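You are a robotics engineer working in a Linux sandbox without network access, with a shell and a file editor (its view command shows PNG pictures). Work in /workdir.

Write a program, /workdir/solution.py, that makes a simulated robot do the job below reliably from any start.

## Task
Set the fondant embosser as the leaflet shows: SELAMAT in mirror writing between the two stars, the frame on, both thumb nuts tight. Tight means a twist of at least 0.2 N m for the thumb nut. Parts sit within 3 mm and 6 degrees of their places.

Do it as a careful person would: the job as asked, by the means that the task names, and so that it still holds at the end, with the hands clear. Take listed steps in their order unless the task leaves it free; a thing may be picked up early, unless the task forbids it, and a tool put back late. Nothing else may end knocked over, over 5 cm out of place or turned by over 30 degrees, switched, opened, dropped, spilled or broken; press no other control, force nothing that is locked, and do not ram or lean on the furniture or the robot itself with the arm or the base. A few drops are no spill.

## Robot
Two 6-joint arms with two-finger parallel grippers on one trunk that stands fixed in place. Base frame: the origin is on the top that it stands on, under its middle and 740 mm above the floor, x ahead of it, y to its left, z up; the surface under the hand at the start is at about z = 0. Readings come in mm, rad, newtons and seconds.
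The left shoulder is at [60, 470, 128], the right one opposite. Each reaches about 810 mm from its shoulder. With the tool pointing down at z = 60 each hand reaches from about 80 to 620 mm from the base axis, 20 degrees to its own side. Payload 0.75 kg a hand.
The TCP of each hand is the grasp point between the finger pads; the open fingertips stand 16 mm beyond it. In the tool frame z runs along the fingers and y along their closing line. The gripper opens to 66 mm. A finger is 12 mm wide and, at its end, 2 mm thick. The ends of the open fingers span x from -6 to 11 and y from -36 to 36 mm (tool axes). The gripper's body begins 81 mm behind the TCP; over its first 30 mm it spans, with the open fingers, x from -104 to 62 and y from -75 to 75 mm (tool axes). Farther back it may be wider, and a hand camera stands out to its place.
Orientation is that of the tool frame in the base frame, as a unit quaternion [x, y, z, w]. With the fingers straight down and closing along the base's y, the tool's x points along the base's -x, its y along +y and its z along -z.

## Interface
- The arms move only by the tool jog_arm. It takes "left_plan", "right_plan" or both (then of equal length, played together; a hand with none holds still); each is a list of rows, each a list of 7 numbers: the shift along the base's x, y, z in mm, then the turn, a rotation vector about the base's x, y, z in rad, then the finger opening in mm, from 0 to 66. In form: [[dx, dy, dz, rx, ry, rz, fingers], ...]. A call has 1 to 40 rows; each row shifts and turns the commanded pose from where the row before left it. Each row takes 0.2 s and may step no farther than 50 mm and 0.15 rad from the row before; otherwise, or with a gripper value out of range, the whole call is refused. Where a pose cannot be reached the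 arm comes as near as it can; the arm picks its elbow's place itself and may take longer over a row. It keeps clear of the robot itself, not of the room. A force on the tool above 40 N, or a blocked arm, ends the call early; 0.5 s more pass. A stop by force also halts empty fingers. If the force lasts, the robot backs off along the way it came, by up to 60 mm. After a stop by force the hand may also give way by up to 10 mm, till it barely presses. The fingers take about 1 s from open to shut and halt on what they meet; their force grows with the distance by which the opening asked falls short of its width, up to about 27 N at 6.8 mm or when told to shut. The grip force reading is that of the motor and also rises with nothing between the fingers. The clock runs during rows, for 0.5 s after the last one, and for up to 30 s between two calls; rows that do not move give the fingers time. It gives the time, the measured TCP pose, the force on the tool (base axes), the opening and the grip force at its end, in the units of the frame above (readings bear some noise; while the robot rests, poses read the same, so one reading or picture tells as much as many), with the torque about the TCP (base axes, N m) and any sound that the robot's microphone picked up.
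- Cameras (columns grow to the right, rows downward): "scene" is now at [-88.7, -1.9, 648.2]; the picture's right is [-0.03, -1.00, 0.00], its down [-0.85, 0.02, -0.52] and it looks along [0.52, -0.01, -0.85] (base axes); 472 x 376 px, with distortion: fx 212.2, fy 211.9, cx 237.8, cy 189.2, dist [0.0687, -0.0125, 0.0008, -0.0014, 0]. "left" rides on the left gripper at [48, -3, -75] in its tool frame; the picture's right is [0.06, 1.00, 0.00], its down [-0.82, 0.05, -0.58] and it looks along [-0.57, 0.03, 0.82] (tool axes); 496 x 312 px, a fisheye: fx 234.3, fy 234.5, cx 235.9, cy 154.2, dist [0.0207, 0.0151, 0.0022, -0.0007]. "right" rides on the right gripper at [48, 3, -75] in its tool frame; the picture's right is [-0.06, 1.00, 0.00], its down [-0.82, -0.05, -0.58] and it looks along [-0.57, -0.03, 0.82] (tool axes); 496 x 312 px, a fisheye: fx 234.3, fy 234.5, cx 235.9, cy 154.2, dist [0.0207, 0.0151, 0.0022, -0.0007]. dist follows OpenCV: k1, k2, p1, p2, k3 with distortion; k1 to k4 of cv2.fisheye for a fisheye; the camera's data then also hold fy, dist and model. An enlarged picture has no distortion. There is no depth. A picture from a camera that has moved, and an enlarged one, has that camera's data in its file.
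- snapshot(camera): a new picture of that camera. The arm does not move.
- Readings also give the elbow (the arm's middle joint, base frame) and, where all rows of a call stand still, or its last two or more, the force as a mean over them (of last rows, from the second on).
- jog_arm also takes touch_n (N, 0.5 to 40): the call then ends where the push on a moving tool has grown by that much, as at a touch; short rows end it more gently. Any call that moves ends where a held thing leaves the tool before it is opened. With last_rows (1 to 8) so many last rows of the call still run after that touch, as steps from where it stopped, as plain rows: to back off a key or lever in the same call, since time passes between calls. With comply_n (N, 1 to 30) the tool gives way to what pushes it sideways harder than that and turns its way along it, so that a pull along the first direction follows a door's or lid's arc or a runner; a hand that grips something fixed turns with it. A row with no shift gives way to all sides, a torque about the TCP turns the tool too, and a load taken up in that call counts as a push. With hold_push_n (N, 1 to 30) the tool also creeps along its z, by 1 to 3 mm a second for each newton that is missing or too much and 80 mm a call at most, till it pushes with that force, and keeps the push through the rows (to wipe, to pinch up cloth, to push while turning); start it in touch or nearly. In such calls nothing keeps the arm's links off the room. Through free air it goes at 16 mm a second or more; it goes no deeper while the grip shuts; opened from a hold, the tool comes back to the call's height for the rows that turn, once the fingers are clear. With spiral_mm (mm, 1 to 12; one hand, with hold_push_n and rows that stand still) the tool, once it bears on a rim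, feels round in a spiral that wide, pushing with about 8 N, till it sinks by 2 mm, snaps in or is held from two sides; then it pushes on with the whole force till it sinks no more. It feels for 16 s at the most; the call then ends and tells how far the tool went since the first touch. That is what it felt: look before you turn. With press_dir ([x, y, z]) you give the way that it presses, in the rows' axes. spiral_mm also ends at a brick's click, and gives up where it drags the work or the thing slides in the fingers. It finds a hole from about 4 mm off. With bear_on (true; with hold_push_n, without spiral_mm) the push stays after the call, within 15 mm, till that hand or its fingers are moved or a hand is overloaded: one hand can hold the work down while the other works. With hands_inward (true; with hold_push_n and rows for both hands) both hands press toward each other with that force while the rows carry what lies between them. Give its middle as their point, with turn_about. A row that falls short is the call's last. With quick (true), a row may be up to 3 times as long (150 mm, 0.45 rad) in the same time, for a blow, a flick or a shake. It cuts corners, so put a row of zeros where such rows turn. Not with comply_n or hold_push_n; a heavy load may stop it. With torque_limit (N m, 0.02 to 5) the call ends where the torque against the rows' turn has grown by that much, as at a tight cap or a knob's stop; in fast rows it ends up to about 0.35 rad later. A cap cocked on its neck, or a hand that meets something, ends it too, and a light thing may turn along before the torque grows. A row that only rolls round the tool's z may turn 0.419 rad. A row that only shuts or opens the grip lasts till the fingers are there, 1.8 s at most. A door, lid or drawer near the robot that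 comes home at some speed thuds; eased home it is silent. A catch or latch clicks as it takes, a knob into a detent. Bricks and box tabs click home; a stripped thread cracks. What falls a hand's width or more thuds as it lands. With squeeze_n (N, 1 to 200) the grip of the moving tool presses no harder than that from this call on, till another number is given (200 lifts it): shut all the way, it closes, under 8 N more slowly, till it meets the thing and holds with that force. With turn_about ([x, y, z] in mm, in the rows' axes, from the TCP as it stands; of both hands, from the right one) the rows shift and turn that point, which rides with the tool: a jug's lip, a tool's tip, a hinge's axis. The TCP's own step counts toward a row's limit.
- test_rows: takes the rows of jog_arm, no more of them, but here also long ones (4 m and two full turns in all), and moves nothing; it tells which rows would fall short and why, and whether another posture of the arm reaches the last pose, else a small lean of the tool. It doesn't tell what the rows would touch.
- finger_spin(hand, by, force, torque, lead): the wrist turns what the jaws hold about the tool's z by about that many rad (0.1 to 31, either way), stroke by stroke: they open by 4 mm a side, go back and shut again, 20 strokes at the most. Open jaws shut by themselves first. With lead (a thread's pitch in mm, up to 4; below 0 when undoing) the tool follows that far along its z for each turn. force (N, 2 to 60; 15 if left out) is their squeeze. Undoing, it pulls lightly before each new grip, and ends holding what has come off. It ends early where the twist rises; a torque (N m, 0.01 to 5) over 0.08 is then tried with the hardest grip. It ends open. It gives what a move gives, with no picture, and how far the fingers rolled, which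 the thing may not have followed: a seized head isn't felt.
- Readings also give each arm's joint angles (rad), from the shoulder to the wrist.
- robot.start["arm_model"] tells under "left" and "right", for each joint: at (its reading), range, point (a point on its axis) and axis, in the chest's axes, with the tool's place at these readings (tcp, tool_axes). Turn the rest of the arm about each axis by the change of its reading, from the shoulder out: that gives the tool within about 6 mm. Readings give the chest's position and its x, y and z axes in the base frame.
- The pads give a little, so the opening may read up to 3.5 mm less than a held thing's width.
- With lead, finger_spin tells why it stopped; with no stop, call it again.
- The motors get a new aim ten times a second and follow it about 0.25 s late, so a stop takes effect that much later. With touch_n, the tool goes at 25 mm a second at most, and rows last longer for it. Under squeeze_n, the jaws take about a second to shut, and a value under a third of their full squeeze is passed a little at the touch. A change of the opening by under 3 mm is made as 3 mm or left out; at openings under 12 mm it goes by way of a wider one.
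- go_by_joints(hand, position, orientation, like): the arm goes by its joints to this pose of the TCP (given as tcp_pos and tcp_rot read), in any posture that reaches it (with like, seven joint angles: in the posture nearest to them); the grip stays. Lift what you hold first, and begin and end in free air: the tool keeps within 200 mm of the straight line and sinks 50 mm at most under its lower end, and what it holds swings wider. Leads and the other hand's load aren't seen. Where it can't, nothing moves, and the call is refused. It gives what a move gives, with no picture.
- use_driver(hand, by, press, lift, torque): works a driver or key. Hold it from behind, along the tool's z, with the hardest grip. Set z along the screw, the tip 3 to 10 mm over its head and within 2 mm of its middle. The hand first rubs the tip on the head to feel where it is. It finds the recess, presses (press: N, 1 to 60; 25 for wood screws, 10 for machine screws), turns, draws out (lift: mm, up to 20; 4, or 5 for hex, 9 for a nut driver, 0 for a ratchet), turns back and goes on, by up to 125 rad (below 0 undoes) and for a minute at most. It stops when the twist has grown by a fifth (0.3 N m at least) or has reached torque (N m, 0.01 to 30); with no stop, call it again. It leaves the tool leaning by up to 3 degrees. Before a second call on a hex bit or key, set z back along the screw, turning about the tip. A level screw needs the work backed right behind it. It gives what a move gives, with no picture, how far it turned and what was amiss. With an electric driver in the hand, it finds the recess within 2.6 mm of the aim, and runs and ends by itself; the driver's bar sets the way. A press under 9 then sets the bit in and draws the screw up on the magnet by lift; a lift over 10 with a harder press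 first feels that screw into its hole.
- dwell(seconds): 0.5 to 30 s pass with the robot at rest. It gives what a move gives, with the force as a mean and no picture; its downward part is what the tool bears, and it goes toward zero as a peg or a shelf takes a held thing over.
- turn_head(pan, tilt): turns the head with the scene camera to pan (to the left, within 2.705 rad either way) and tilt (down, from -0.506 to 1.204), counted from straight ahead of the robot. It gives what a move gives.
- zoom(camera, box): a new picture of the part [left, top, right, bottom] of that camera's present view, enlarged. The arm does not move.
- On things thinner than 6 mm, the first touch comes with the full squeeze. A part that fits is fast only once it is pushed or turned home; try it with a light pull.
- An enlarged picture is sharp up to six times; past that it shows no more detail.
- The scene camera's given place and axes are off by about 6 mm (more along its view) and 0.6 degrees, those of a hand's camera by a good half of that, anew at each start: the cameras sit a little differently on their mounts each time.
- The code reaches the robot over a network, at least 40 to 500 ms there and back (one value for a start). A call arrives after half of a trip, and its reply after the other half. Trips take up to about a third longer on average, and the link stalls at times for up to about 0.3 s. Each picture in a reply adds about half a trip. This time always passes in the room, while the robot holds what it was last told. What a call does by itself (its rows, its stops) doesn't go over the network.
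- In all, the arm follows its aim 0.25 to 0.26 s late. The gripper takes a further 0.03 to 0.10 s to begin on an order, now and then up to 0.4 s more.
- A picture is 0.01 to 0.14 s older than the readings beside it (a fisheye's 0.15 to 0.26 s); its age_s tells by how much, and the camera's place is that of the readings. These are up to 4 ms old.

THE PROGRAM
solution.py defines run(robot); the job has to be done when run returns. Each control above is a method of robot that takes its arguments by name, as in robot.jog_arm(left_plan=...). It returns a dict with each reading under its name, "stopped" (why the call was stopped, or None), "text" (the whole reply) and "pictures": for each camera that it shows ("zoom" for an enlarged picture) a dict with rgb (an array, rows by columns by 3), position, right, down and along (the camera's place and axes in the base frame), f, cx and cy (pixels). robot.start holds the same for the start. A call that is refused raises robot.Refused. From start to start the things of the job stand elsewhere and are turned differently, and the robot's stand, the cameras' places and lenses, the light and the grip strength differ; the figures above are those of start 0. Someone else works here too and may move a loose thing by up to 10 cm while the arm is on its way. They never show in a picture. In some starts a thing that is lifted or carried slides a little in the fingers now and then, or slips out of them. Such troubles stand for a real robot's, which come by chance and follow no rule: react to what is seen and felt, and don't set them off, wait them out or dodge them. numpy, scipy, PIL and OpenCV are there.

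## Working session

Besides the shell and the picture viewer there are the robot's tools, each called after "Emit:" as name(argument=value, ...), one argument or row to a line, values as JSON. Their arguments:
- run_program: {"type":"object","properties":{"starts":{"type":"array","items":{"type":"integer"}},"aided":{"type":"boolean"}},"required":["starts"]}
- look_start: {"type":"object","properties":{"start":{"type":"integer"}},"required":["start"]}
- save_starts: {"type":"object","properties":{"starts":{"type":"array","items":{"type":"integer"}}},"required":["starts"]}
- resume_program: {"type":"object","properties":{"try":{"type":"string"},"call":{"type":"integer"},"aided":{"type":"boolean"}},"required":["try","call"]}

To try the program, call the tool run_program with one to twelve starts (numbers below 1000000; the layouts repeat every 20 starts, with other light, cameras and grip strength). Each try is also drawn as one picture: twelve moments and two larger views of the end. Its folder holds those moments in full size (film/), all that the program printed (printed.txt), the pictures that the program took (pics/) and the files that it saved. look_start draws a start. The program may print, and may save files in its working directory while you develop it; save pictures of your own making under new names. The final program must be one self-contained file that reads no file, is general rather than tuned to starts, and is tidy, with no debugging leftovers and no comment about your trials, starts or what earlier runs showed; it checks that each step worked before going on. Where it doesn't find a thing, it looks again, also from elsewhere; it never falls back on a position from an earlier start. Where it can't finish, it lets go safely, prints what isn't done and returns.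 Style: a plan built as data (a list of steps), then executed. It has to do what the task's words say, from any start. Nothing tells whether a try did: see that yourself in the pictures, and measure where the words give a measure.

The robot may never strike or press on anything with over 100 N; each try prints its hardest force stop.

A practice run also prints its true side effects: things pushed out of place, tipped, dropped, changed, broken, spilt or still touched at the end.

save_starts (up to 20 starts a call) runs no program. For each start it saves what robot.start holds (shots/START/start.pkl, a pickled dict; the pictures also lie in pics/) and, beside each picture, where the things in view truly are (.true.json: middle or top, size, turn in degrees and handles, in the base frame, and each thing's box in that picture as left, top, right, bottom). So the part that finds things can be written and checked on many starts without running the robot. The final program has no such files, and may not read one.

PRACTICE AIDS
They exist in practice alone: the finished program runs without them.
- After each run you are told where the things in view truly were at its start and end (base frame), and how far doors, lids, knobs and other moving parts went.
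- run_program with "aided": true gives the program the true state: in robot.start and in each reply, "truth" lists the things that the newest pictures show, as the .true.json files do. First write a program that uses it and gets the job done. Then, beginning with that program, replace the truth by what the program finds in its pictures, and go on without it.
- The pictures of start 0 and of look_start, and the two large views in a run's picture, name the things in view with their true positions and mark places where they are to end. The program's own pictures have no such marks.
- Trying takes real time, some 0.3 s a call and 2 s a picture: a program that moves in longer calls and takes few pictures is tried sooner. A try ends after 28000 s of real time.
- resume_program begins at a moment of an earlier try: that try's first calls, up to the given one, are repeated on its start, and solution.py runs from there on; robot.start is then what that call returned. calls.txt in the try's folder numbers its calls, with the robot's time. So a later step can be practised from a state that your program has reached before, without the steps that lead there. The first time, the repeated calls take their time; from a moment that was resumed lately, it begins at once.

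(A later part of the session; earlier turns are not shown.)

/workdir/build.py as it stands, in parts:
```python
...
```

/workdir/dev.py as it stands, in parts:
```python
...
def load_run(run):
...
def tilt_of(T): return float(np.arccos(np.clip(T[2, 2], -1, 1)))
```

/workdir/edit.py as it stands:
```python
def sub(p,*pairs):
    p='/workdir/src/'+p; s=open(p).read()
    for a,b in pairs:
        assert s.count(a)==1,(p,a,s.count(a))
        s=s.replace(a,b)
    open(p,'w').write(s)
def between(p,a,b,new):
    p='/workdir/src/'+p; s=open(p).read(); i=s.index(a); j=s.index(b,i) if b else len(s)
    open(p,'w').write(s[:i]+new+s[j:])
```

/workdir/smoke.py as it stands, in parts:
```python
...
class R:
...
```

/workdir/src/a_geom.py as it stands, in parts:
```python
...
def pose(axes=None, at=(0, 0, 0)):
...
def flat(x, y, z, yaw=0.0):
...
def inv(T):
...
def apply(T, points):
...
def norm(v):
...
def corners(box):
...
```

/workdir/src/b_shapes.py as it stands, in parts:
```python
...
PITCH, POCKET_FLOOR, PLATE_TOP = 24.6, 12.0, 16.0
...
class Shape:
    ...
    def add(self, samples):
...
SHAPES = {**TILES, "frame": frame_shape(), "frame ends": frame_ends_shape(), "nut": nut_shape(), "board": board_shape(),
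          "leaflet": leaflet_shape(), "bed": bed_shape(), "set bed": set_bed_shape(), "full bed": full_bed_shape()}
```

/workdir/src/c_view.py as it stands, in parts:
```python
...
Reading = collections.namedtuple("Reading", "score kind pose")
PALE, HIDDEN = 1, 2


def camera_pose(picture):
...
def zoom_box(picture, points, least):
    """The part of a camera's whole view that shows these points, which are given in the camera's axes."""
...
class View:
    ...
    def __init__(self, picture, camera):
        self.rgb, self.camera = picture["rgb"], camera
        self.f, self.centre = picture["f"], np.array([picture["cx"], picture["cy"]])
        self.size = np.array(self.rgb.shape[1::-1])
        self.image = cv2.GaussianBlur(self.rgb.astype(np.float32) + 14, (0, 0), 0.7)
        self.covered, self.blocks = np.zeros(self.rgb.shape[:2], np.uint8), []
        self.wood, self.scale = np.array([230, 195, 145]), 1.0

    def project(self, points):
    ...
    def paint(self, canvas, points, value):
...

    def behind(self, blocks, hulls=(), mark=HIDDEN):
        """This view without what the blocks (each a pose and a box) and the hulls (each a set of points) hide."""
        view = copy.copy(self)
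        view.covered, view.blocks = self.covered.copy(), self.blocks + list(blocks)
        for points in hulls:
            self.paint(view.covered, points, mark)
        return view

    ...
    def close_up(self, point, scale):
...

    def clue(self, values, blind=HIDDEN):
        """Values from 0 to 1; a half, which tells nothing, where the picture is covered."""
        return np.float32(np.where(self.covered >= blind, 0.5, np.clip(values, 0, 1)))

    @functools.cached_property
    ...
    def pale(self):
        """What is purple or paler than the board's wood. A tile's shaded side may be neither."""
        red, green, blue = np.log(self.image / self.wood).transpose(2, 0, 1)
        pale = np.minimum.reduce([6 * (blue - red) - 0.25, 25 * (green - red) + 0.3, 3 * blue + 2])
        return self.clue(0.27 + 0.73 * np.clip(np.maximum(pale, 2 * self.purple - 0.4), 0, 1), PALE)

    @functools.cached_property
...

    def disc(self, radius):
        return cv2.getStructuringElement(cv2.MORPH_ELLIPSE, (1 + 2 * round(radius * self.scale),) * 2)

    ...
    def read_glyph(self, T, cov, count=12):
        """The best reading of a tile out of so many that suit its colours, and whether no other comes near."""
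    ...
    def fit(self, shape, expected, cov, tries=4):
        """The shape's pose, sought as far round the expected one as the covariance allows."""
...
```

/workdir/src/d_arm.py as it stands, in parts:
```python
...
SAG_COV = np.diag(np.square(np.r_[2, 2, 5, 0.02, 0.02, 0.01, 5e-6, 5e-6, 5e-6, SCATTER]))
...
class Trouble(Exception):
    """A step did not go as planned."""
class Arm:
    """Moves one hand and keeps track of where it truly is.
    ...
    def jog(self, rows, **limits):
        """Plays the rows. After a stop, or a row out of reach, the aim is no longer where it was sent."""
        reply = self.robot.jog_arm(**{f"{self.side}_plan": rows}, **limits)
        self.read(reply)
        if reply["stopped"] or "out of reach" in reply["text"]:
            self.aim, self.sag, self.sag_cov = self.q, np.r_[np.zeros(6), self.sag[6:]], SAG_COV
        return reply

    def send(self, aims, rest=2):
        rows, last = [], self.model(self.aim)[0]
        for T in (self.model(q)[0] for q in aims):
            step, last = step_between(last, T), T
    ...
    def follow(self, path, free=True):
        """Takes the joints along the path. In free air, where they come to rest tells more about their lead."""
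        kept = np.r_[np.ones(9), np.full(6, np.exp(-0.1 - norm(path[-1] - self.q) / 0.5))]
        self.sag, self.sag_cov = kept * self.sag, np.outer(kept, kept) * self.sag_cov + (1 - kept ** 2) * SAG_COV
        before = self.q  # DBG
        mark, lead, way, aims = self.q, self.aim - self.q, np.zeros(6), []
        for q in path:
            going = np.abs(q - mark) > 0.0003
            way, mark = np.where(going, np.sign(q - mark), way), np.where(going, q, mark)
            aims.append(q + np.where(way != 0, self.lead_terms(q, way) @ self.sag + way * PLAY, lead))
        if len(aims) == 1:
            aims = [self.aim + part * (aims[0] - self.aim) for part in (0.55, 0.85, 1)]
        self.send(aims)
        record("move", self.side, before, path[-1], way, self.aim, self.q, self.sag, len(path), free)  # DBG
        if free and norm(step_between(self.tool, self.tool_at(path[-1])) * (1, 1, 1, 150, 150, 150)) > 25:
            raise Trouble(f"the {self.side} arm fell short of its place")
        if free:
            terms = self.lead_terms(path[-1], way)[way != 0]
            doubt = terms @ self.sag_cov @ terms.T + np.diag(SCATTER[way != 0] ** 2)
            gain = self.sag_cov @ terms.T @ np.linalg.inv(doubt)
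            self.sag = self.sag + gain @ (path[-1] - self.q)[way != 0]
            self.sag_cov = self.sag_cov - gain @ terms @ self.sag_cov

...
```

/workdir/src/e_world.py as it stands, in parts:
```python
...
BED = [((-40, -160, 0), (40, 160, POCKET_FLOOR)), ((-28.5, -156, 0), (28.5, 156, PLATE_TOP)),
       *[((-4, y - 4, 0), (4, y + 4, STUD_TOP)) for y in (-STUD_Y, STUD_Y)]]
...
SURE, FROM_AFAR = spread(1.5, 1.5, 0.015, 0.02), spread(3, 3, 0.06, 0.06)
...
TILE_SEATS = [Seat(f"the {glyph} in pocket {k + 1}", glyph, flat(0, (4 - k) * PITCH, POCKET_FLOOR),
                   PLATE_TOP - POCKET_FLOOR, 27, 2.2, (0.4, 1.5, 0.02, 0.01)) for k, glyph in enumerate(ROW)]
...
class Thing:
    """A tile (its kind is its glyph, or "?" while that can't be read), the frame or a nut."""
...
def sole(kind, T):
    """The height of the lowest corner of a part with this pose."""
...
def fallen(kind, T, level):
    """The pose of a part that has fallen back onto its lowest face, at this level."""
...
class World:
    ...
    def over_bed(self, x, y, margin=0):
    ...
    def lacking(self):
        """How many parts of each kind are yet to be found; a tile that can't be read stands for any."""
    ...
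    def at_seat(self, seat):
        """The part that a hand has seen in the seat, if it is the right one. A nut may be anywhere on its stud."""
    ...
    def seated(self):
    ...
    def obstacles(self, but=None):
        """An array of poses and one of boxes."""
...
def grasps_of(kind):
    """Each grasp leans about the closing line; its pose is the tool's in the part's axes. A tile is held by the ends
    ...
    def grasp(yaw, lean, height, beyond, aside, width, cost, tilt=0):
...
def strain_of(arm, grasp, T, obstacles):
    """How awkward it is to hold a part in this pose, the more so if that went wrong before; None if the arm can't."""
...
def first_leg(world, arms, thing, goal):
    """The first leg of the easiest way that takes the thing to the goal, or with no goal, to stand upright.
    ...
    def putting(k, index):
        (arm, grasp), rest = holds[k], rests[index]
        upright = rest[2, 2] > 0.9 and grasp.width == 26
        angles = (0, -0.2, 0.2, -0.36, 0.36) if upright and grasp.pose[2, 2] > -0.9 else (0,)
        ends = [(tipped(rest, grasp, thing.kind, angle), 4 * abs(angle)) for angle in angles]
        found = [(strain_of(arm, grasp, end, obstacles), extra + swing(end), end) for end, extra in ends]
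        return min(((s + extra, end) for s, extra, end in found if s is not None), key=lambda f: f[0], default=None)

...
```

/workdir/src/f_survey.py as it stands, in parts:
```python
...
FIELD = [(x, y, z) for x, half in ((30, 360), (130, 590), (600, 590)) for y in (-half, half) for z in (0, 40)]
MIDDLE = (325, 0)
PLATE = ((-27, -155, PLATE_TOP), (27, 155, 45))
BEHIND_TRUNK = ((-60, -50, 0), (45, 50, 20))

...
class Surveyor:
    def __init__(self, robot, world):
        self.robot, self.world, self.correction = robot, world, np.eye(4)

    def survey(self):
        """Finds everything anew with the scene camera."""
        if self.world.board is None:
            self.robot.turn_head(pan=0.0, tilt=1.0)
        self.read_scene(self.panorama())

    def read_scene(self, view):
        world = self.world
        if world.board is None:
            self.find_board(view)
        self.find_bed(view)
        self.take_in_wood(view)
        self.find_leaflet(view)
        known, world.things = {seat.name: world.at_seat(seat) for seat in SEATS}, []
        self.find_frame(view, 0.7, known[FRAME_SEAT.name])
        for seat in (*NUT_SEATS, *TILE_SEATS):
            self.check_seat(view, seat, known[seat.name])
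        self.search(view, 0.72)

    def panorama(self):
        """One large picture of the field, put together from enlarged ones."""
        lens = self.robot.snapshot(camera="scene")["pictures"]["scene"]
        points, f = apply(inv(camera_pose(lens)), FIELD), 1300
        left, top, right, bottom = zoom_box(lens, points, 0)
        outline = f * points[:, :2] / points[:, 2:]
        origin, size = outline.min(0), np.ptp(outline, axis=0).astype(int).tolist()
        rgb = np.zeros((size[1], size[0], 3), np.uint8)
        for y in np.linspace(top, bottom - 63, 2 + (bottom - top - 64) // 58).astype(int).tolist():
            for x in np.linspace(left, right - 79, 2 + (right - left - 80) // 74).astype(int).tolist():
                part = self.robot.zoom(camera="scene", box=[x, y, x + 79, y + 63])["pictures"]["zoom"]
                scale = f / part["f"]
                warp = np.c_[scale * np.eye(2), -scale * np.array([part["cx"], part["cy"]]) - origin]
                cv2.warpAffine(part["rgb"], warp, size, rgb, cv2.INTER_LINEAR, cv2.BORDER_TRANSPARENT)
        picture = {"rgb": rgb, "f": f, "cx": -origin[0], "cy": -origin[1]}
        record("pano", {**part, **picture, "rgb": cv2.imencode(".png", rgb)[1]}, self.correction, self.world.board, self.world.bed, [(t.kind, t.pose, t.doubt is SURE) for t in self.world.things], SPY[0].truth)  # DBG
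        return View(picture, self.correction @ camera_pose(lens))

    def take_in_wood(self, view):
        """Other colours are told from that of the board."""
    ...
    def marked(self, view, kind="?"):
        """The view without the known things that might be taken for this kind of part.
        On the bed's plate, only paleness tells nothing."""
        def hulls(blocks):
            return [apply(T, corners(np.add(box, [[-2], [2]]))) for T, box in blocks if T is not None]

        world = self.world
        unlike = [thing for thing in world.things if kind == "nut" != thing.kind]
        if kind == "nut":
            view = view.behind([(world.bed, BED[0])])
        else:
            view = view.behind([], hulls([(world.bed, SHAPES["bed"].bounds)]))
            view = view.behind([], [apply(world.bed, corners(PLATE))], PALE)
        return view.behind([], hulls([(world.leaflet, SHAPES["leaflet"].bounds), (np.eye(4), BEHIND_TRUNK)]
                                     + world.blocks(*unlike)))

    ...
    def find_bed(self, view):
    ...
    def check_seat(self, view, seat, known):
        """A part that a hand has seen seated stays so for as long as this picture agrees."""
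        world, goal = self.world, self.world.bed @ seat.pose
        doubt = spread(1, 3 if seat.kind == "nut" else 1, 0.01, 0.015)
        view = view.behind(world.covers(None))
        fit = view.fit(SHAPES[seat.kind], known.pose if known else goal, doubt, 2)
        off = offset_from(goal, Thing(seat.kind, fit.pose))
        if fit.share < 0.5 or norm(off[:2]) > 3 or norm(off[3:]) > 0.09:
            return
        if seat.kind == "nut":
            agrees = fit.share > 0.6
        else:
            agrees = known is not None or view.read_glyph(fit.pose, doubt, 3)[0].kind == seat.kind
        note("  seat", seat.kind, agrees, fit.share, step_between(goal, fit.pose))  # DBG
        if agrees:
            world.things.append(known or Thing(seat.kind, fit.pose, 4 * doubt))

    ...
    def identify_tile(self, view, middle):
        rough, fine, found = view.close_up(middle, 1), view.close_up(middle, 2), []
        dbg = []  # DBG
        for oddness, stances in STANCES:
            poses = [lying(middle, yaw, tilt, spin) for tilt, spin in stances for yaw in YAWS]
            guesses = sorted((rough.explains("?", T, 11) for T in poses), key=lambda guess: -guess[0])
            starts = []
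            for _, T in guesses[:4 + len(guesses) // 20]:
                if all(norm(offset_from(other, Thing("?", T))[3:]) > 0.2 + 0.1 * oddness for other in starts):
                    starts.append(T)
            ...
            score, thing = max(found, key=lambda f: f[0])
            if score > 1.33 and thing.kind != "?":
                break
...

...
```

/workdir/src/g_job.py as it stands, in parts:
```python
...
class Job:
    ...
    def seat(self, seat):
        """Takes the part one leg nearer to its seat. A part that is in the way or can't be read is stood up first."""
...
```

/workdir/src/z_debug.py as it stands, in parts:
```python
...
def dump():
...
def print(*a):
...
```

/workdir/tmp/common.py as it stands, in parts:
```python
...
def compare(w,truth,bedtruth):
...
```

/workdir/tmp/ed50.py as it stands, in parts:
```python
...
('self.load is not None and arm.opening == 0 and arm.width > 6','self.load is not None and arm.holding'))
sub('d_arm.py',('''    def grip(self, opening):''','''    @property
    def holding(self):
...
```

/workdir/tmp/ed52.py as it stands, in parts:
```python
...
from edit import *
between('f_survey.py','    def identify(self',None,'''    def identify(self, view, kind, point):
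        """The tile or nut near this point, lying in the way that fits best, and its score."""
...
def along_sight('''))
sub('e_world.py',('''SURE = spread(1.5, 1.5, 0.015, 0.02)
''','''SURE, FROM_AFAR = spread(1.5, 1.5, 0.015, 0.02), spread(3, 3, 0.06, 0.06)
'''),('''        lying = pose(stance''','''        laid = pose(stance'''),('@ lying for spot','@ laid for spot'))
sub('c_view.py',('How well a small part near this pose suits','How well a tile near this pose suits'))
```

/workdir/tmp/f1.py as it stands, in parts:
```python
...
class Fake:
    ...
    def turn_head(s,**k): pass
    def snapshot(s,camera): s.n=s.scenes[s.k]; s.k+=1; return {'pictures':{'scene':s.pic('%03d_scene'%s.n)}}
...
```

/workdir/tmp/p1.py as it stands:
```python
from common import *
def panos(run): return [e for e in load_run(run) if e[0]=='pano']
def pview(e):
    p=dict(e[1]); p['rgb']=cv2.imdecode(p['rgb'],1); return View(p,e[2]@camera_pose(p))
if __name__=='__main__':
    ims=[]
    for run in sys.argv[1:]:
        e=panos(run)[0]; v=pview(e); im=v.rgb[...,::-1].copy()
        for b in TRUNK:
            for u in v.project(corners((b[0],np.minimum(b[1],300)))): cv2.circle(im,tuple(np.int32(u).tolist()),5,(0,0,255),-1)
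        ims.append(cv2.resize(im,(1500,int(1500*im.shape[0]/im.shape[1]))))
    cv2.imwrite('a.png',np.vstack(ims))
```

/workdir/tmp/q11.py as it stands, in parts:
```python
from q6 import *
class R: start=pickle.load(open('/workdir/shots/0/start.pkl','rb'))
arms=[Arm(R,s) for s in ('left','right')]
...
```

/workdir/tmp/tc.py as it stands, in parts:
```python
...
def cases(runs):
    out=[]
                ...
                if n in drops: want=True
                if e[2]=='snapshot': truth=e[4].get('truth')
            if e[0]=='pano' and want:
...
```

```bash
cd /workdir && python3 - <<'E'
from edit import *
sub('d_arm.py',
('''        if reply["stopped"] or "out of reach" in reply["text"]:
            self.aim, self.sag, self.sag_cov = self.q, np.r_[np.zeros(6), self.sag[6:]], SAG_COV
        return reply
''','''        if reply["stopped"] or "out of reach" in reply["text"]:
            self.lose_aim()
        return reply

    def lose_aim(self):
        self.aim, self.sag, self.sag_cov = self.q, np.r_[np.zeros(6), self.sag[6:]], SAG_COV
'''),
('''            raise Trouble(f"the {self.side} arm fell short of its place")
        if free:
''','''            self.lose_aim()
            raise Trouble(f"the {self.side} arm fell short of its place")
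        if free and self.aim is aims[-1]:
'''))
sub('c_view.py',
('''PALE, HIDDEN = 1, 2
''','''
# What may be known of a pixel beforehand: that it shows no part, that it shows one, or that it tells nothing.
BARE, FILLED, HIDDEN = 1, 2, 3
'''),
('''    def behind(self, blocks, hulls=(), mark=HIDDEN):''','''    def behind(self, blocks, hulls=()):'''),
('''            self.paint(view.covered, points, mark)''','''            self.paint(view.covered, points, HIDDEN)'''),
('''    def clue(self, values, blind=HIDDEN):
        """Values from 0 to 1; a half, which tells nothing, where the picture is covered."""
        return np.float32(np.where(self.covered >= blind, 0.5, np.clip(values, 0, 1)))
''','''    def clue(self, values):
        """Values from 0 to 1; a half, which tells nothing, where the picture is covered."""
        return np.float32(np.where(self.covered == HIDDEN, 0.5, np.clip(values, 0, 1) * (self.covered != BARE)))
'''),
('''        return self.clue(0.27 + 0.73 * np.clip(np.maximum(pale, 2 * self.purple - 0.4), 0, 1), PALE)
''','''        return self.clue(0.27 + 0.73 * np.maximum.reduce([pale, 2 * self.purple - 0.4, self.covered == FILLED]))
'''))
sub('f_survey.py',
('''PLATE = ((-27, -155, PLATE_TOP), (27, 155, 45))
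''',''),
('''        self.robot, self.world, self.correction = robot, world, np.eye(4)
''','''        self.robot, self.world, self.correction = robot, world, np.eye(4)
        self.lens = self.first_image = None
'''),
('''        if self.world.board is None:
            self.robot.turn_head(pan=0.0, tilt=1.0)
''','''        if self.lens is None:
            self.robot.turn_head(pan=0.0, tilt=1.0)
            self.lens = self.robot.snapshot(camera="scene")["pictures"]["scene"]
'''),
('''        lens = self.robot.snapshot(camera="scene")["pictures"]["scene"]
        points, f = apply(inv(camera_pose(lens)), FIELD), 1300
        left, top, right, bottom = zoom_box(lens, points, 0)
''','''        points, f = apply(inv(camera_pose(self.lens)), FIELD), 1300
        left, top, right, bottom = zoom_box(self.lens, points, 0)
'''),
('''self.correction @ camera_pose(lens))''','''self.correction @ camera_pose(self.lens))'''),
('''        """The view without the known things that might be taken for this kind of part.
        On the bed's plate, only paleness tells nothing."""
        def hulls(blocks):
            return [apply(T, corners(np.add(box, [[-2], [2]]))) for T, box in blocks if T is not None]

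        world = self.world
        unlike = [thing for thing in world.things if kind == "nut" != thing.kind]
        if kind == "nut":
            view = view.behind([(world.bed, BED[0])])
        else:
            view = view.behind([], hulls([(world.bed, SHAPES["bed"].bounds)]))
            view = view.behind([], [apply(world.bed, corners(PLATE))], PALE)
''','''        """The view without the known things that might be taken for this kind of part.
        The bed is as pale as a tile, so only a change of its look tells of one on it."""
        def hulls(blocks):
            return [apply(T, corners(np.add(box, [[-2], [2]]))) for T, box in blocks if T is not None]

        world = self.world
        unlike = [thing for thing in world.things if kind == "nut" != thing.kind]
        if kind == "nut":
            view = view.behind([(world.bed, BED[0])])
        else:
            view = view.behind([], hulls([(world.bed, SHAPES["bed"].bounds)]))
            if view.changed is not None:
                view.covered[view.covered > 0] = np.where(view.changed, FILLED, BARE)[view.covered > 0]
'''),
('''        self.find_bed(view)
        self.take_in_wood(view)
''','''            self.first_image = view.image
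        self.find_bed(view)
        self.take_in_wood(view)
        view.compare(self.first_image)
'''),
('''            agrees = known is not None or view.read_glyph(fit.pose, doubt, 3)[0].kind == seat.kind
''','''            agrees = known is not None or fit.share > 0.6 and view.read_glyph(fit.pose, doubt, 3)[0].kind == seat.kind
'''))
sub('c_view.py',
('''        self.wood, self.scale = np.array([230, 195, 145]), 1.0
''','''        self.wood, self.scale, self.changed = np.array([230, 195, 145]), 1.0, None
'''),
('''    def disc(self, radius):''','''    def compare(self, earlier):
        """Notes what has another hue than in an earlier image, or is brighter; a mere shadow is no change."""
        gain = cv2.GaussianBlur(np.log(self.image / earlier), (0, 0), 1)
        red, _, blue = (gain - np.median(gain[::9, ::9], (0, 1))).transpose(2, 0, 1)
        self.changed = (np.abs(red - blue) > 0.035 - 0.1 * np.minimum(red, 0)) | (blue > 0.03)

    def disc(self, radius):'''))
E
cat > tmp/t3.py <<'E'
from tc import *
C=pickle.load(open('/workdir/tmp/tc.pkl','rb')); ims=[]
@functools.cache
def first(s):
    e=next(e for e in load_run(glob.glob(f'/workdir/runs/05*_start{s}')[0].split('/')[-1]) if e[0]=='pano'); return view((0,e[1],e[2]))
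if __name__=='__main__':
  for c in C:
    if c[0] not in '220:111 221:166 222:173 224:200 229:207 231:150 232:97 233:191 236:127 241:157'.split(): continue
    v=view(c); f=first(c[0][:3]); print(v.size,f.size,v.centre-f.centre); u=v.project(c[4][:3,3]+(0,0,16)).astype(int); s=np.s_[u[1]-90:u[1]+90,u[0]-260:u[0]+120]
    v.compare(cv2.warpAffine(f.image,np.c_[np.eye(2),v.centre-f.centre],tuple(v.size.tolist()),borderValue=(14,14,14)))
    ims.append(np.hstack([v.rgb[s][...,::-1],np.uint8(v.rgb[s][...,::-1]*(0.3+0.7*v.changed[s][...,None]))]))
  cv2.imwrite('/workdir/tmp/m.png',np.vstack([np.hstack(ims[k:k+2]) for k in range(0,len(ims),2)]))
E
cd tmp && python3 t3.py
```

```text
[2432  904] [2432  904] [0. 0.]
[2433  906] [2433  906] [0. 0.]
[2432  904] [2432  904] [0. 0.]
[2432  904] [2432  904] [ 0.16 -0.06]
[2449  910] [2449  910] [-0.02  0.08]
[2433  903] [2433  903] [-0.05  0.03]
[2483  920] [2483  920] [0. 0.]
[2433  905] [2433  905] [-0.05 -0.03]
[2433  903] [2433  903] [0. 0.]
[2432  905] [2432  905] [0. 0.]
```

View /workdir/tmp/m.png

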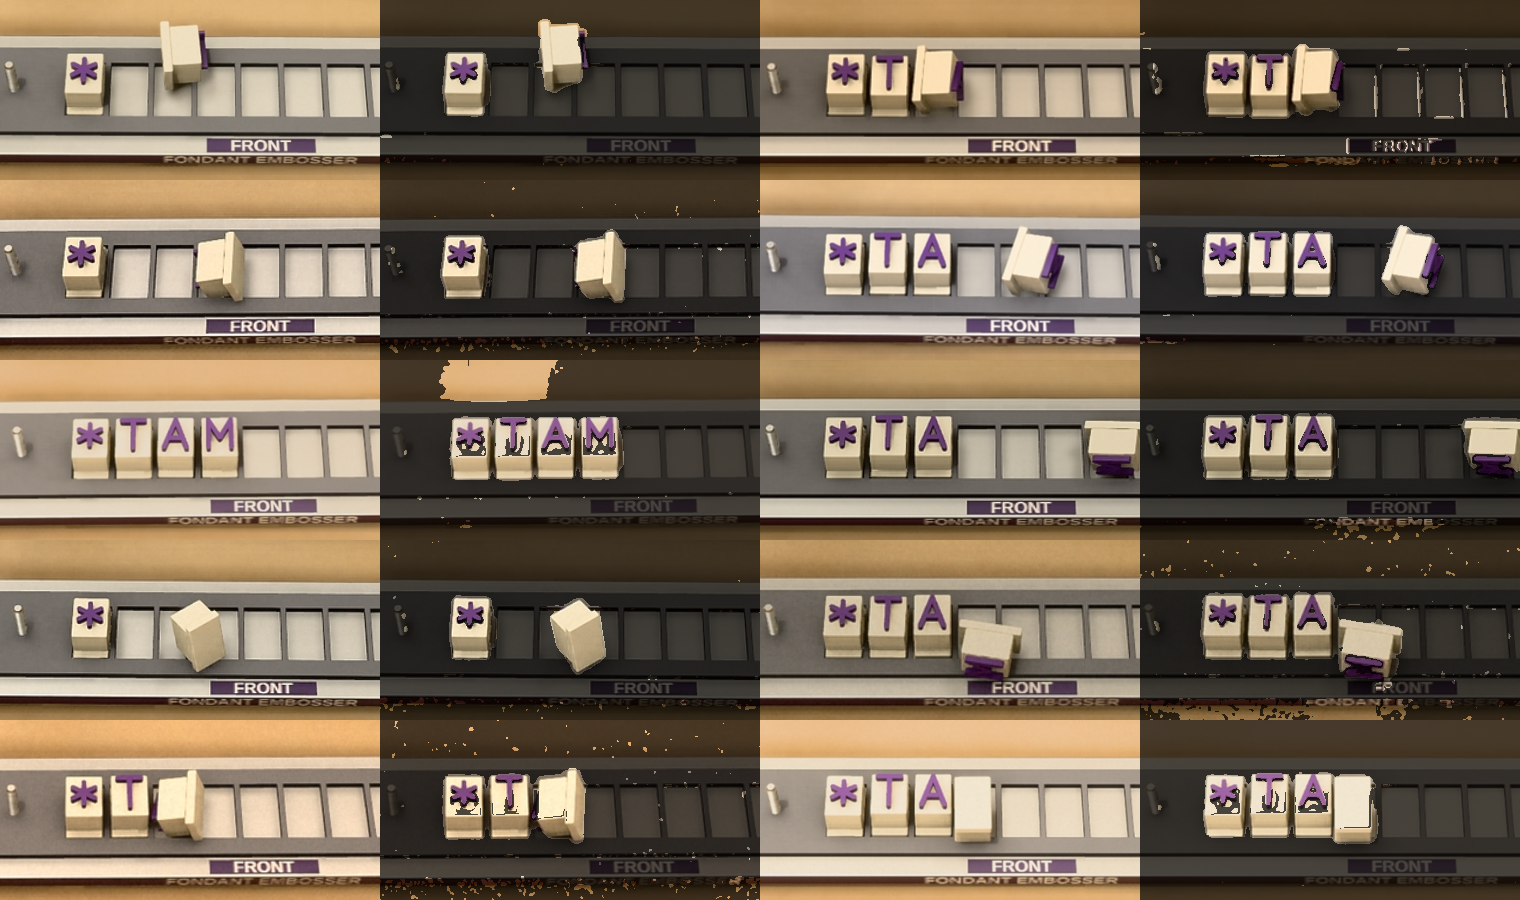

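```bash
cd /workdir/tmp && cat > t4.py <<'E'
from t3 import *
import multiprocessing as mp
cv2.setNumThreads(1)
class Rb: start=pickle.load(open('/workdir/shots/0/start.pkl','rb'))
ARMS=[Arm(Rb,s) for s in('left','right')]
def one(k):
    c=C[k]; v=view(c); f=first(c[0][:3]); t0=time.time()
    w=World([a.pivots[0] for a in ARMS]); w.board,w.bed=c[3],c[4]; w.things=[Thing(kd,T,SURE if s else FROM_AFAR) for kd,T,s in c[5]]
    S=Surveyor(None,w); S.first_image=cv2.warpAffine(f.image,np.c_[np.eye(2),v.centre-f.centre],tuple(v.size.tolist()),borderValue=(14,14,14))
    S.read_scene(v)
    tr=[t for t in c[6] if 'tile' in t['name']]; fr=[t for t in c[6] if 'frame' in t['name']][0]
    M=flat(305,fr['centre'][1],14)@inv(w.bed); out=[]; ims=[]
    for t in w.things:
        if t.kind in('nut','frame'): continue
        cen=apply(M@t.pose,12.2*Z); b=min(tr,key=lambda x:norm(x['centre']-cen)); d=cen-b['centre']; tl=np.degrees(tilt_of(t.pose))
        if b.get('tilt',0)>3 or norm(d)>6 or abs(tl-b.get('tilt',0))>8:
            leg=first_leg(w,ARMS,t,None)
            out.append(f"{t.kind}/{b['name'][:8]} {b['centre']} d={d} tilt {tl:.0f}/{b.get('tilt',0)} leg={leg and leg.grasp.width}")
            im=big(v.close_up(apply(t.pose,12*Z),2),[(t.shape,t.pose,(0,255,0))],(12,12,132,132),2); cv2.putText(im,f'{k} {c[0]}',(2,14),0,.5,(0,0,255),1); ims.append(im)
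    return f"{k} {c[0]} lack {w.lacking()['?']} seated {len(w.seated())} {time.time()-t0:.0f}s "+' | '.join(out),ims
if __name__=='__main__':
    ks=[int(a) for a in sys.argv[1:]] or range(len(C))
    with mp.Pool(os.cpu_count()) as p: res=p.map(one,ks,1)
    for r in res: print(r[0])
    ims=[i for r in res for i in r[1]]; ims+=[ims[0]*0]*(-len(ims)%6); cv2.imwrite('m.png',np.vstack([np.hstack(ims[i:i+6]) for i in range(0,len(ims),6)]))
E
nproc; time OMP_NUM_THREADS=1 OPENBLAS_NUM_THREADS=1 python3 t4.py
```

```text
2
0 220:111 lack 0 seated 1 17s ?/letter t [322.0, 8.0, 41.0] d=[-0.88  0.23 -0.02] tilt 90/90 leg=26
1 221:70 lack 0 seated 0 22s */star til [303.0, 46.0, 43.0] d=[-0.4  -2.25 -0.13] tilt 2/15 leg=26
2 221:166 lack 0 seated 2 21s L/letter a [306.0, 10.0, 41.0] d=[-3.47  0.44  4.48] tilt 79/76 leg=26
3 221:269 lack 0 seated 4 12s 
4 221:441 lack 0 seated 8 18s */star til [207.0, -49.0, 24.0] d=[-1.04  0.86  1.18] tilt 89/90 leg=26
5 222:71 lack 0 seated 0 24s */star til [92.0, 163.0, 10.0] d=[-1.85 -0.2   0.92] tilt 91/90 leg=26
6 222:173 lack 0 seated 1 25s ?/letter t [301.0, 39.0, 38.0] d=[-2.93 -0.61  4.58] tilt 106/108 leg=26
7 224:79 lack 0 seated 0 8s 
8 224:200 lack 0 seated 3 19s ?/letter m [303.0, -43.0, 41.0] d=[-3.49 -0.1   5.16] tilt 76/73 leg=26
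9 224:351 lack 0 seated 6 6s 
10 224:462 lack 0 seated 8 5s 
11 229:80 lack 0 seated 0 25s ?/star til [303.0, 180.0, 24.0] d=[-1.67  0.19  1.07] tilt 89/90 leg=26
12 229:207 lack 0 seated 3 25s ?/star til [303.0, 180.0, 24.0] d=[-1.66  0.09  1.01] tilt 89/90 leg=26
13 229:302 lack 0 seated 6 23s ?/star til [303.0, 180.0, 24.0] d=[-1.37  0.2   0.71] tilt 89/90 leg=26
14 229:399 lack 0 seated 7 23s ?/letter s [190.0, -97.0, 24.0] d=[-1.25  0.3   1.25] tilt 88/90 leg=26 | ?/letter s [190.0, -97.0, 24.0] d=[-152.31   94.11    5.26] tilt 97/90 leg=None
15 230:159 lack 0 seated 2 20s A/letter a [305.0, 12.0, 41.0] d=[-2.63  0.83  3.97] tilt 17/21 leg=26
16 230:284 lack 0 seated 3 14s A/letter a [305.0, 12.0, 41.0] d=[ 0.4   3.83 -1.54] tilt 1/21 leg=26
17 230:347 lack 0 seated 4 22s A/letter a [305.0, 13.0, 40.0] d=[ 0.4   2.83 -0.54] tilt 1/18 leg=26 | ?/letter a [191.0, 136.0, 24.0] d=[-0.91  0.66  1.1 ] tilt 89/90 leg=26
18 230:567 lack 0 seated 8 12s A/letter a [305.0, 13.0, 40.0] d=[ 0.4   2.83 -0.54] tilt 1/18 leg=26
19 231:114 lack 0 seated 2 7s 
20 231:150 lack 0 seated 3 15s M/letter m [301.0, -87.0, 39.0] d=[-1.08  0.39  1.77] tilt 91/92 leg=26
21 231:256 lack 0 seated 4 7s 
22 231:399 lack 0 seated 8 6s 
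23 232:97 lack 0 seated 1 25s ?/letter t [296.0, 3.0, 45.0] d=[0.18 0.4  0.14] tilt 103/104 leg=None
24 233:75 lack 0 seated 0 17s ?/star til [148.0, 88.0, 15.0] d=[-1.77  1.23  0.55] tilt 104/104 leg=None
25 233:132 lack 0 seated 1 16s ?/star til [148.0, 88.0, 15.0] d=[-1.64  1.18  0.48] tilt 104/104 leg=None
26 233:191 lack 0 seated 3 29s ?/letter m [285.0, -16.0, 41.0] d=[ 0.16  0.02 -0.4 ] tilt 90/90 leg=26 | ?/star til [148.0, 88.0, 15.0] d=[-1.7   1.16  0.52] tilt 104/104 leg=None
27 233:357 lack 0 seated 6 12s ?/star til [148.0, 88.0, 15.0] d=[-1.54  1.2   0.38] tilt 104/104 leg=None
28 236:127 lack 0 seated 2 32s ?/letter a [302.0, -38.0, 39.0] d=[-2.59  0.23  3.86] tilt 106/108 leg=34
29 239:112 lack 0 seated 1 29s A/letter a [472.0, 181.0, 26.0] d=[ 12.9    5.23 -13.84] tilt 1/0 leg=26 | T/letter t [302.0, 40.0, 43.0] d=[-2.22  0.8   3.19] tilt 16/18 leg=26
30 241:157 lack 0 seated 3 34s ?/letter m [297.0, -8.0, 39.0] d=[ 0.31  0.91 -0.31] tilt 180/180 leg=34
real	5m2.458s
user	9m18.160s
sys	0m10.669s
```

View /workdir/tmp/m.png

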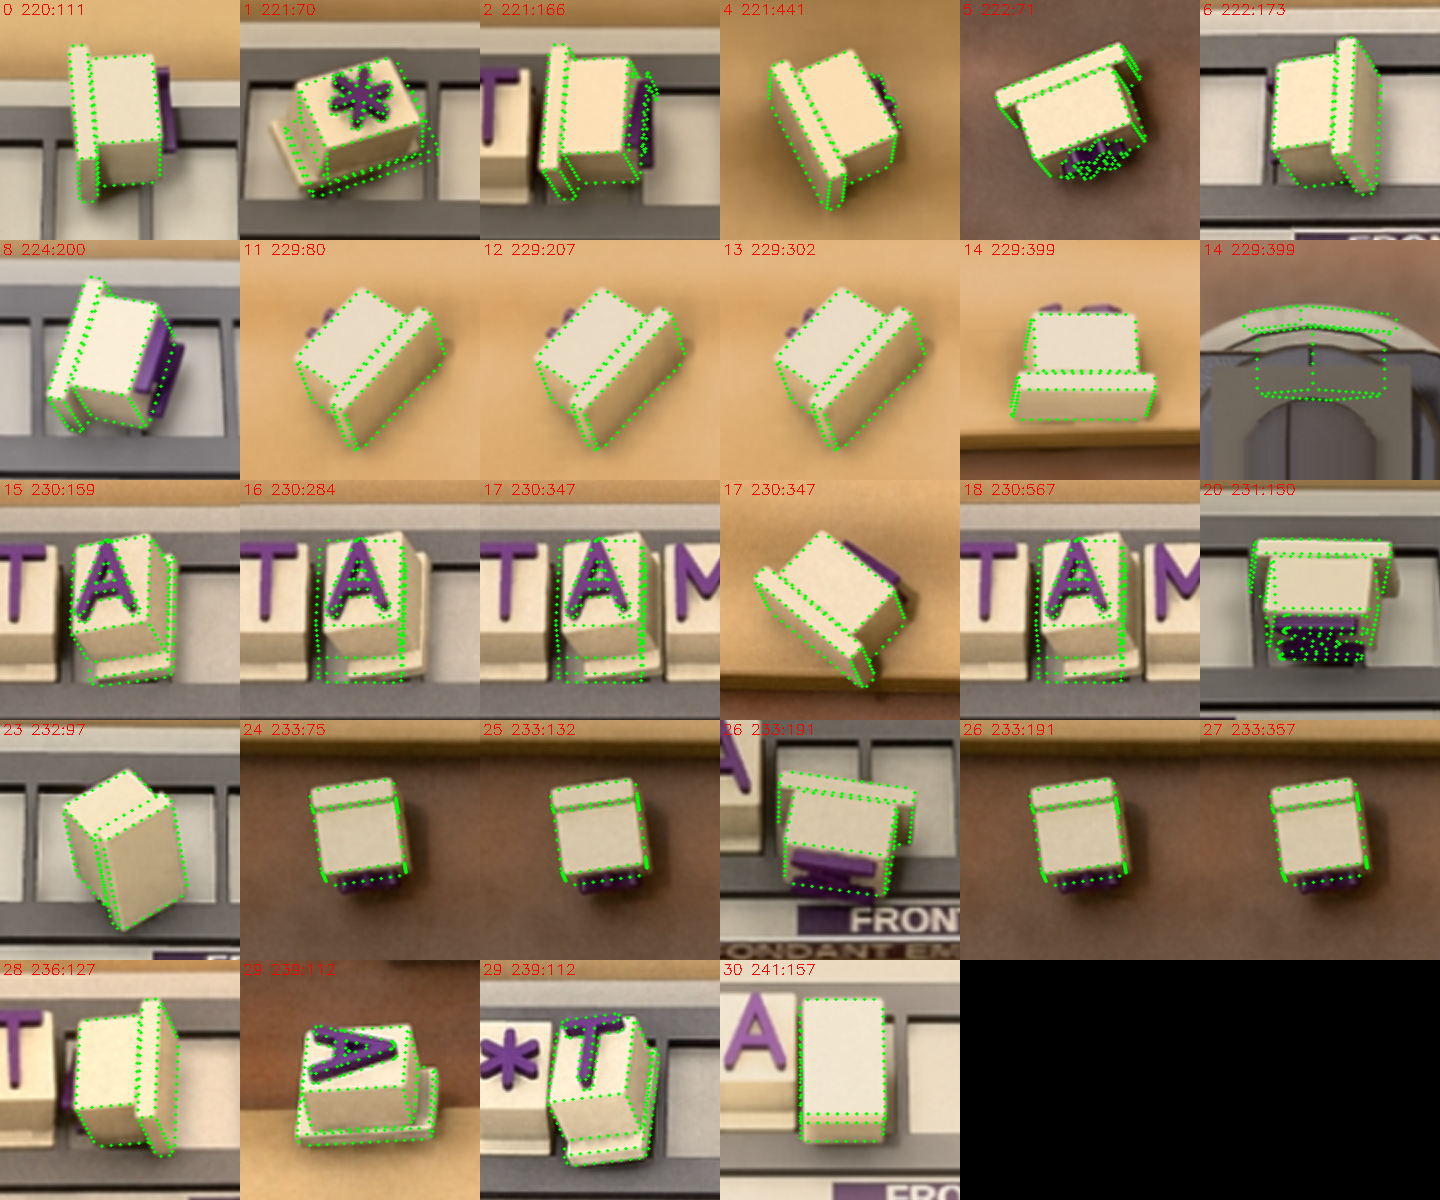

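```bash
cd /workdir && python3 - <<'E'
from edit import *
sub('f_survey.py',
('BEHIND_TRUNK = ((-60, -50, 0), (45, 50, 20))','BEHIND_TRUNK = ((-60, -55, 0), (66, 55, 12))'),
('''            if score > 1.33 and thing.kind != "?":''','''            if score > 1.33 and thing.kind != "?" and not self.world.over_bed(*middle[:2], 10):'''))
E
cd tmp && cat > t5.py <<'E'
from t4 import *
def world(k):
    fn=f'/workdir/tmp/w{C[k][0].replace(":","_")}.pkl'
    if not os.path.exists(fn):
        c=C[k]; v=view(c); f=first(c[0][:3])
        w=World([a.pivots[0] for a in ARMS]); w.board,w.bed=c[3],c[4]; w.things=[Thing(kd,T,SURE if s else FROM_AFAR) for kd,T,s in c[5]]
        S=Surveyor(None,w); S.first_image=cv2.warpAffine(f.image,np.c_[np.eye(2),v.centre-f.centre],tuple(v.size.tolist()),borderValue=(14,14,14))
        S.read_scene(v); pickle.dump((w.board,w.bed,w.leaflet,[(t.kind,t.pose,t.doubt is SURE) for t in w.things]),open(fn,'wb'))
    w=World([a.pivots[0] for a in ARMS]); w.board,w.bed,w.leaflet,th=pickle.load(open(fn,'rb')); w.things=[Thing(kd,T,SURE if s else FROM_AFAR) for kd,T,s in th]; return w
if __name__=='__main__':
    dev.note=lambda *a: print(*a) if 'peak' in a[0] or 'found' in a[0] else None
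    print([(t['name'],t['centre'],t.get('tilt')) for t in C[14][6] if 'star' in t['name']]); world(14)
    dev.note=note
    for k in (23,24):
        w=world(k); t=max((t for t in w.things),key=lambda t:tilt_of(t.pose)); ob=w.obstacles(t); print(k,t.pose)
        for a in ARMS:
            for g in grasps_of('?'):
                tool=t.pose@g.pose; tl=np.degrees(np.arccos(-tool[2,2]))
                if tl<60: print(a.side,g.width,g.pose[:3,2],'tilt',round(tl),tool[:3,2],strain_of(a,g,t.pose,ob))
E
python3 t5.py
```

```text
[('star tile', [303.0, 180.0, 24.0], 90), ('star tile', [305.0, 62.0, 38.0], 0)]
  peak nut 0.5834392309188843 [[ 436. -322.   26.]]
  found nut ('nut', 0, 1.5, 1)
  peak nut 0.5970052480697632 [[ 420. -254.   26.]]
  found nut ('nut', 0, 1.52, 1)
  peak ? 0.5900680422782898 [[ 200. -100.   26.]]
  found ? 1.3705092985017502 ('?', 1, 0.89, 7) ('?', 88, 1.43, 0) ('?', 179, 1.1, 0) ('?', 86, 1.43, 0)
  peak ? 0.5257431864738464 [[314. 180.  26.]]
  found ? 0.9559787178986934 ('?', 1, 0.49, 5) ('?', 89, 1.02, 0) ('?', 179, 0.83, 0) ('?', 137, 0.96, 0)
23 [[  0.17   0.55   0.82 305.4 ]
 [  0.14  -0.84   0.53  -6.35]
 [  0.98   0.02  -0.22  47.79]
 [  0.     0.     0.     1.  ]]
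left 20 [-0.77  0.   -0.64] tilt 53 [-0.66 -0.45 -0.61] None
left 20 [-0.91  0.   -0.42] tilt 38 [-0.5  -0.35 -0.79] 1.3109238207214082
left 20 [-1.  0. -0.] tilt 13 [-0.17 -0.14 -0.98] 0.43957166568373335
left 20 [-0.91  0.    0.42] tilt 13 [ 0.19  0.1  -0.98] 0.43680223246397504
left 20 [-0.71  0.    0.71] tilt 32 [ 0.46  0.28 -0.84] 1.133720787534002
left 20 [-0.77  0.   -0.64] tilt 53 [-0.66 -0.45 -0.61] None
left 20 [-0.91  0.   -0.42] tilt 38 [-0.5  -0.35 -0.79] 3.225700858710323
left 20 [-1.  0. -0.] tilt 13 [-0.17 -0.14 -0.98] 0.43957166568373335
left 20 [-0.91  0.    0.42] tilt 13 [ 0.19  0.1  -0.98] 0.43680223246397504
left 20 [-0.71  0.    0.71] tilt 32 [ 0.46  0.28 -0.84] 1.133720787534002
right 20 [-0.77  0.   -0.64] tilt 53 [-0.66 -0.45 -0.61] None
right 20 [-0.91  0.   -0.42] tilt 38 [-0.5  -0.35 -0.79] None
right 20 [-1.  0. -0.] tilt 13 [-0.17 -0.14 -0.98] 3.2822255999662686
right 20 [-0.91  0.    0.42] tilt 13 [ 0.19  0.1  -0.98] 0.549795561389731
right 20 [-0.71  0.    0.71] tilt 32 [ 0.46  0.28 -0.84] 1.133720787534002
right 20 [-0.77  0.   -0.64] tilt 53 [-0.66 -0.45 -0.61] None
right 20 [-0.91  0.   -0.42] tilt 38 [-0.5  -0.35 -0.79] None
right 20 [-1.  0. -0.] tilt 13 [-0.17 -0.14 -0.98] None
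right 20 [-0.91  0.    0.42] tilt 13 [ 0.19  0.1  -0.98] 0.43680223246397504
right 20 [-0.71  0.    0.71] tilt 32 [ 0.46  0.28 -0.84] 1.133720787534002
24 [[ -0.23  -0.19  -0.95 152.25]
 [ -0.1    0.98  -0.17  94.49]
 [  0.97   0.06  -0.24  18.51]
 [  0.     0.     0.     1.  ]]
left 20 [-0.77  0.   -0.64] tilt 54 [ 0.79  0.19 -0.59] None
left 20 [-0.91  0.   -0.42] tilt 39 [ 0.61  0.16 -0.78] None
left 20 [-1.  0. -0.] tilt 14 [ 0.23  0.1  -0.97] 1.7541612555667534
left 20 [-0.91  0.    0.42] tilt 11 [-0.2   0.02 -0.98] 0.3997800018083985
left 20 [-0.71  0.    0.71] tilt 31 [-0.51 -0.05 -0.86] None
left 20 [-0.77  0.   -0.64] tilt 54 [ 0.79  0.19 -0.59] None
left 20 [-0.91  0.   -0.42] tilt 39 [ 0.61  0.16 -0.78] None
left 20 [-1.  0. -0.] tilt 14 [ 0.23  0.1  -0.97] None
left 20 [-0.91  0.    0.42] tilt 11 [-0.2   0.02 -0.98] 0.5869291200347666
left 20 [-0.71  0.    0.71] tilt 31 [-0.51 -0.05 -0.86] 1.950617555957475
right 20 [-0.77  0.   -0.64] tilt 54 [ 0.79  0.19 -0.59] None
right 20 [-0.91  0.   -0.42] tilt 39 [ 0.61  0.16 -0.78] None
right 20 [-1.  0. -0.] tilt 14 [ 0.23  0.1  -0.97] 1.7541612555667534
right 20 [-0.91  0.    0.42] tilt 11 [-0.2   0.02 -0.98] 2.4934748416281627
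right 20 [-0.71  0.    0.71] tilt 31 [-0.51 -0.05 -0.86] None
right 20 [-0.77  0.   -0.64] tilt 54 [ 0.79  0.19 -0.59] None
right 20 [-0.91  0.   -0.42] tilt 39 [ 0.61  0.16 -0.78] None
right 20 [-1.  0. -0.] tilt 14 [ 0.23  0.1  -0.97] None
right 20 [-0.91  0.    0.42] tilt 11 [-0.2   0.02 -0.98] 2.35890701119777
right 20 [-0.71  0.    0.71] tilt 31 [-0.51 -0.05 -0.86] None
```

```bash
cd /workdir/tmp && cat pl1.py | head -40; OMP_NUM_THREADS=1 timeout 280 python3 pl1.py > pl_before.txt 2>&1; tail -5 pl_before.txt; cd /workdir && python3 - <<'E'
from edit import *
sub('e_world.py',
('''        upright = rest[2, 2] > 0.9 and grasp.width == 26
        angles = (0, -0.2, 0.2, -0.36, 0.36) if upright and grasp.pose[2, 2] > -0.9 else (0,)
''','''        angles = (0, -0.2, 0.2, -0.36, 0.36) if rest[2, 2] > 0.9 and grasp.pose[2, 2] > -0.9 else (0,)
'''))
E
```

```text
from p1 import *
import dev
dev.note=lambda *a:None
class R: start=pickle.load(open('/workdir/shots/0/start.pkl','rb'))
arms=[Arm(R,s) for s in ('left','right')]
for run in sys.argv[1:]:
    e=panos(run)[0]; v=pview(e); w=World(FEET); S=Surveyor(None,w); S.read_scene(v); out=[]
    for seat in SEATS:
        t=w.next_part(seat); goal=w.bed@seat.pose; n=0; t0=time.time(); tilt=round(np.degrees(tilt_of(t.pose)))
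        while True:
            leg=first_leg(w,arms,t,goal if t.kind==seat.kind else None)
            if leg is None: n='NONE'; break
            n+=1; t.pose=leg.end
            if leg.last: break
            t.pose=fallen(t.kind,t.pose,sole(t.kind,t.pose))
            if t.kind=='?' and t.pose[2,2]>0.9: t.kind=seat.kind
        t.pose=goal; t.doubt=SURE; t.kind=seat.kind
        out.append(f'{seat.kind}{"/%d"%tilt if tilt>5 else ""}:{n}({time.time()-t0:.0f}s)')
    print(run,*out,flush=True)
```

```bash
cd /workdir/tmp && cat > t6.py <<'E'
from t5 import *
for k in map(int,sys.argv[1:]):
    w=world(k); t=max((t for t in w.things),key=lambda t:tilt_of(t.pose)); seat=next(s for s in TILE_SEATS if not w.at_seat(s)); goal=w.bed@seat.pose; out=[]; t0=time.time()
    tilt=round(np.degrees(tilt_of(t.pose)))
    for _ in range(7):
        leg=first_leg(w,ARMS,t,goal if t.kind==seat.kind else None)
        if leg is None: out.append('NONE'); break
        out.append((leg.arm.side[0],leg.grasp.width,*(round(np.degrees(np.arccos(-(T@leg.grasp.pose)[2,2]))) for T in (t.pose,leg.end)),round(np.degrees(tilt_of(leg.end)))))
        t.pose=leg.end
        if leg.last: break
        t.pose=fallen(t.kind,t.pose,sole(t.kind,t.pose))
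        if t.pose[2,2]>0.9: t.kind=seat.kind
    print(k,tilt,out,round(time.time()-t0),flush=True)
E
export OMP_NUM_THREADS=1 OPENBLAS_NUM_THREADS=1; (python3 t6.py 23 24 1 6 28 29 30 15 &  python3 pl1.py 048_start203 048_start206 048_start208 048_start210 048_start215; wait)
```

```text
23 103 [('l', 20, 38, 44, 21), ('l', 26, 0, 0, 0)] 6
24 104 [('l', 20, 11, 11, 104), ('l', 20, 25, 44, 21), ('l', 26, 0, 0, 0)] 9
1 13 [('l', 26, 13, 0, 0)] 1
048_start203 *:1(0s) T/32:1(0s) A:1(0s) M:1(0s) A:1(0s) L:1(0s) E:1(0s) S/88:2(5s) *:1(1s) frame:1(2s) nut:2(7s) nut:1(1s)
6 106 [('l', 26, 41, 44, 21), ('l', 26, 0, 0, 0)] 5
28 106 [('l', 34, 17, 0, 90), ('l', 26, 40, 39, 11), ('l', 26, 0, 0, 0)] 22
29 16 [('l', 26, 16, 0, 0)] 0
048_start206 *:1(1s) T/91:3(20s) A:1(0s) M:1(0s) A/91:2(4s) L:1(0s) E:1(0s) S:2(11s) *:1(0s) frame:1(2s) nut:2(8s) nut:1(1s)
30 180 [('r', 34, 45, 45, 90), ('r', 26, 25, 44, 21), ('l', 26, 0, 0, 0)] 19
15 17 [('l', 26, 17, 0, 0)] 0
048_start208 *:1(1s) T/33:1(0s) A:1(0s) M:1(0s) A:1(0s) L:1(0s) E:1(0s) S:2(14s) *:1(0s) frame:1(2s) nut:2(7s) nut:1(1s)
048_start210 *:1(1s) T/92:3(24s) A:1(0s) M:1(0s) A:1(0s) L:1(0s) E:1(0s) S:2(14s) *:1(0s) frame:1(2s) nut:2(8s) nut:1(1s)
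048_start215 *:1(1s) T:1(0s) A:1(0s) M:1(0s) A/33:1(0s) L:1(0s) E:1(0s) S:2(9s) *:1(0s) frame:1(2s) nut:2(7s) nut:1(1s)
```

```bash
cd /workdir && python3 - <<'E'
from edit import *
sub('f_survey.py',
('''Thing(seat.kind, fit.pose, 4 * doubt))''','''Thing(seat.kind, fit.pose, 4 * doubt if seat.kind == "nut" else FROM_AFAR))'''))
E
awk 'length>120 && !/DBG/{print FILENAME": "FNR": "length}' src/[a-y]*.py
sed -i "s/if e\[2\]=='snapshot': truth=e\[4\].get('truth')/if e[4].get('truth') and len(e[4]['truth'])>11: truth=e[4]['truth']/" tmp/tc.py
cat >> tmp/job_drop2.py <<'E'
_pano = Surveyor.panorama
def _pano2(self):
    self.robot.snapshot(camera="scene")
    return _pano(self)
Surveyor.panorama = _pano2
E
python3 build.py dev tmp/job_drop2.py && python3 smoke.py
```

```text
2044 lines
calls 0 pictures 0 cpu 0
smoke ok jog_arm
```

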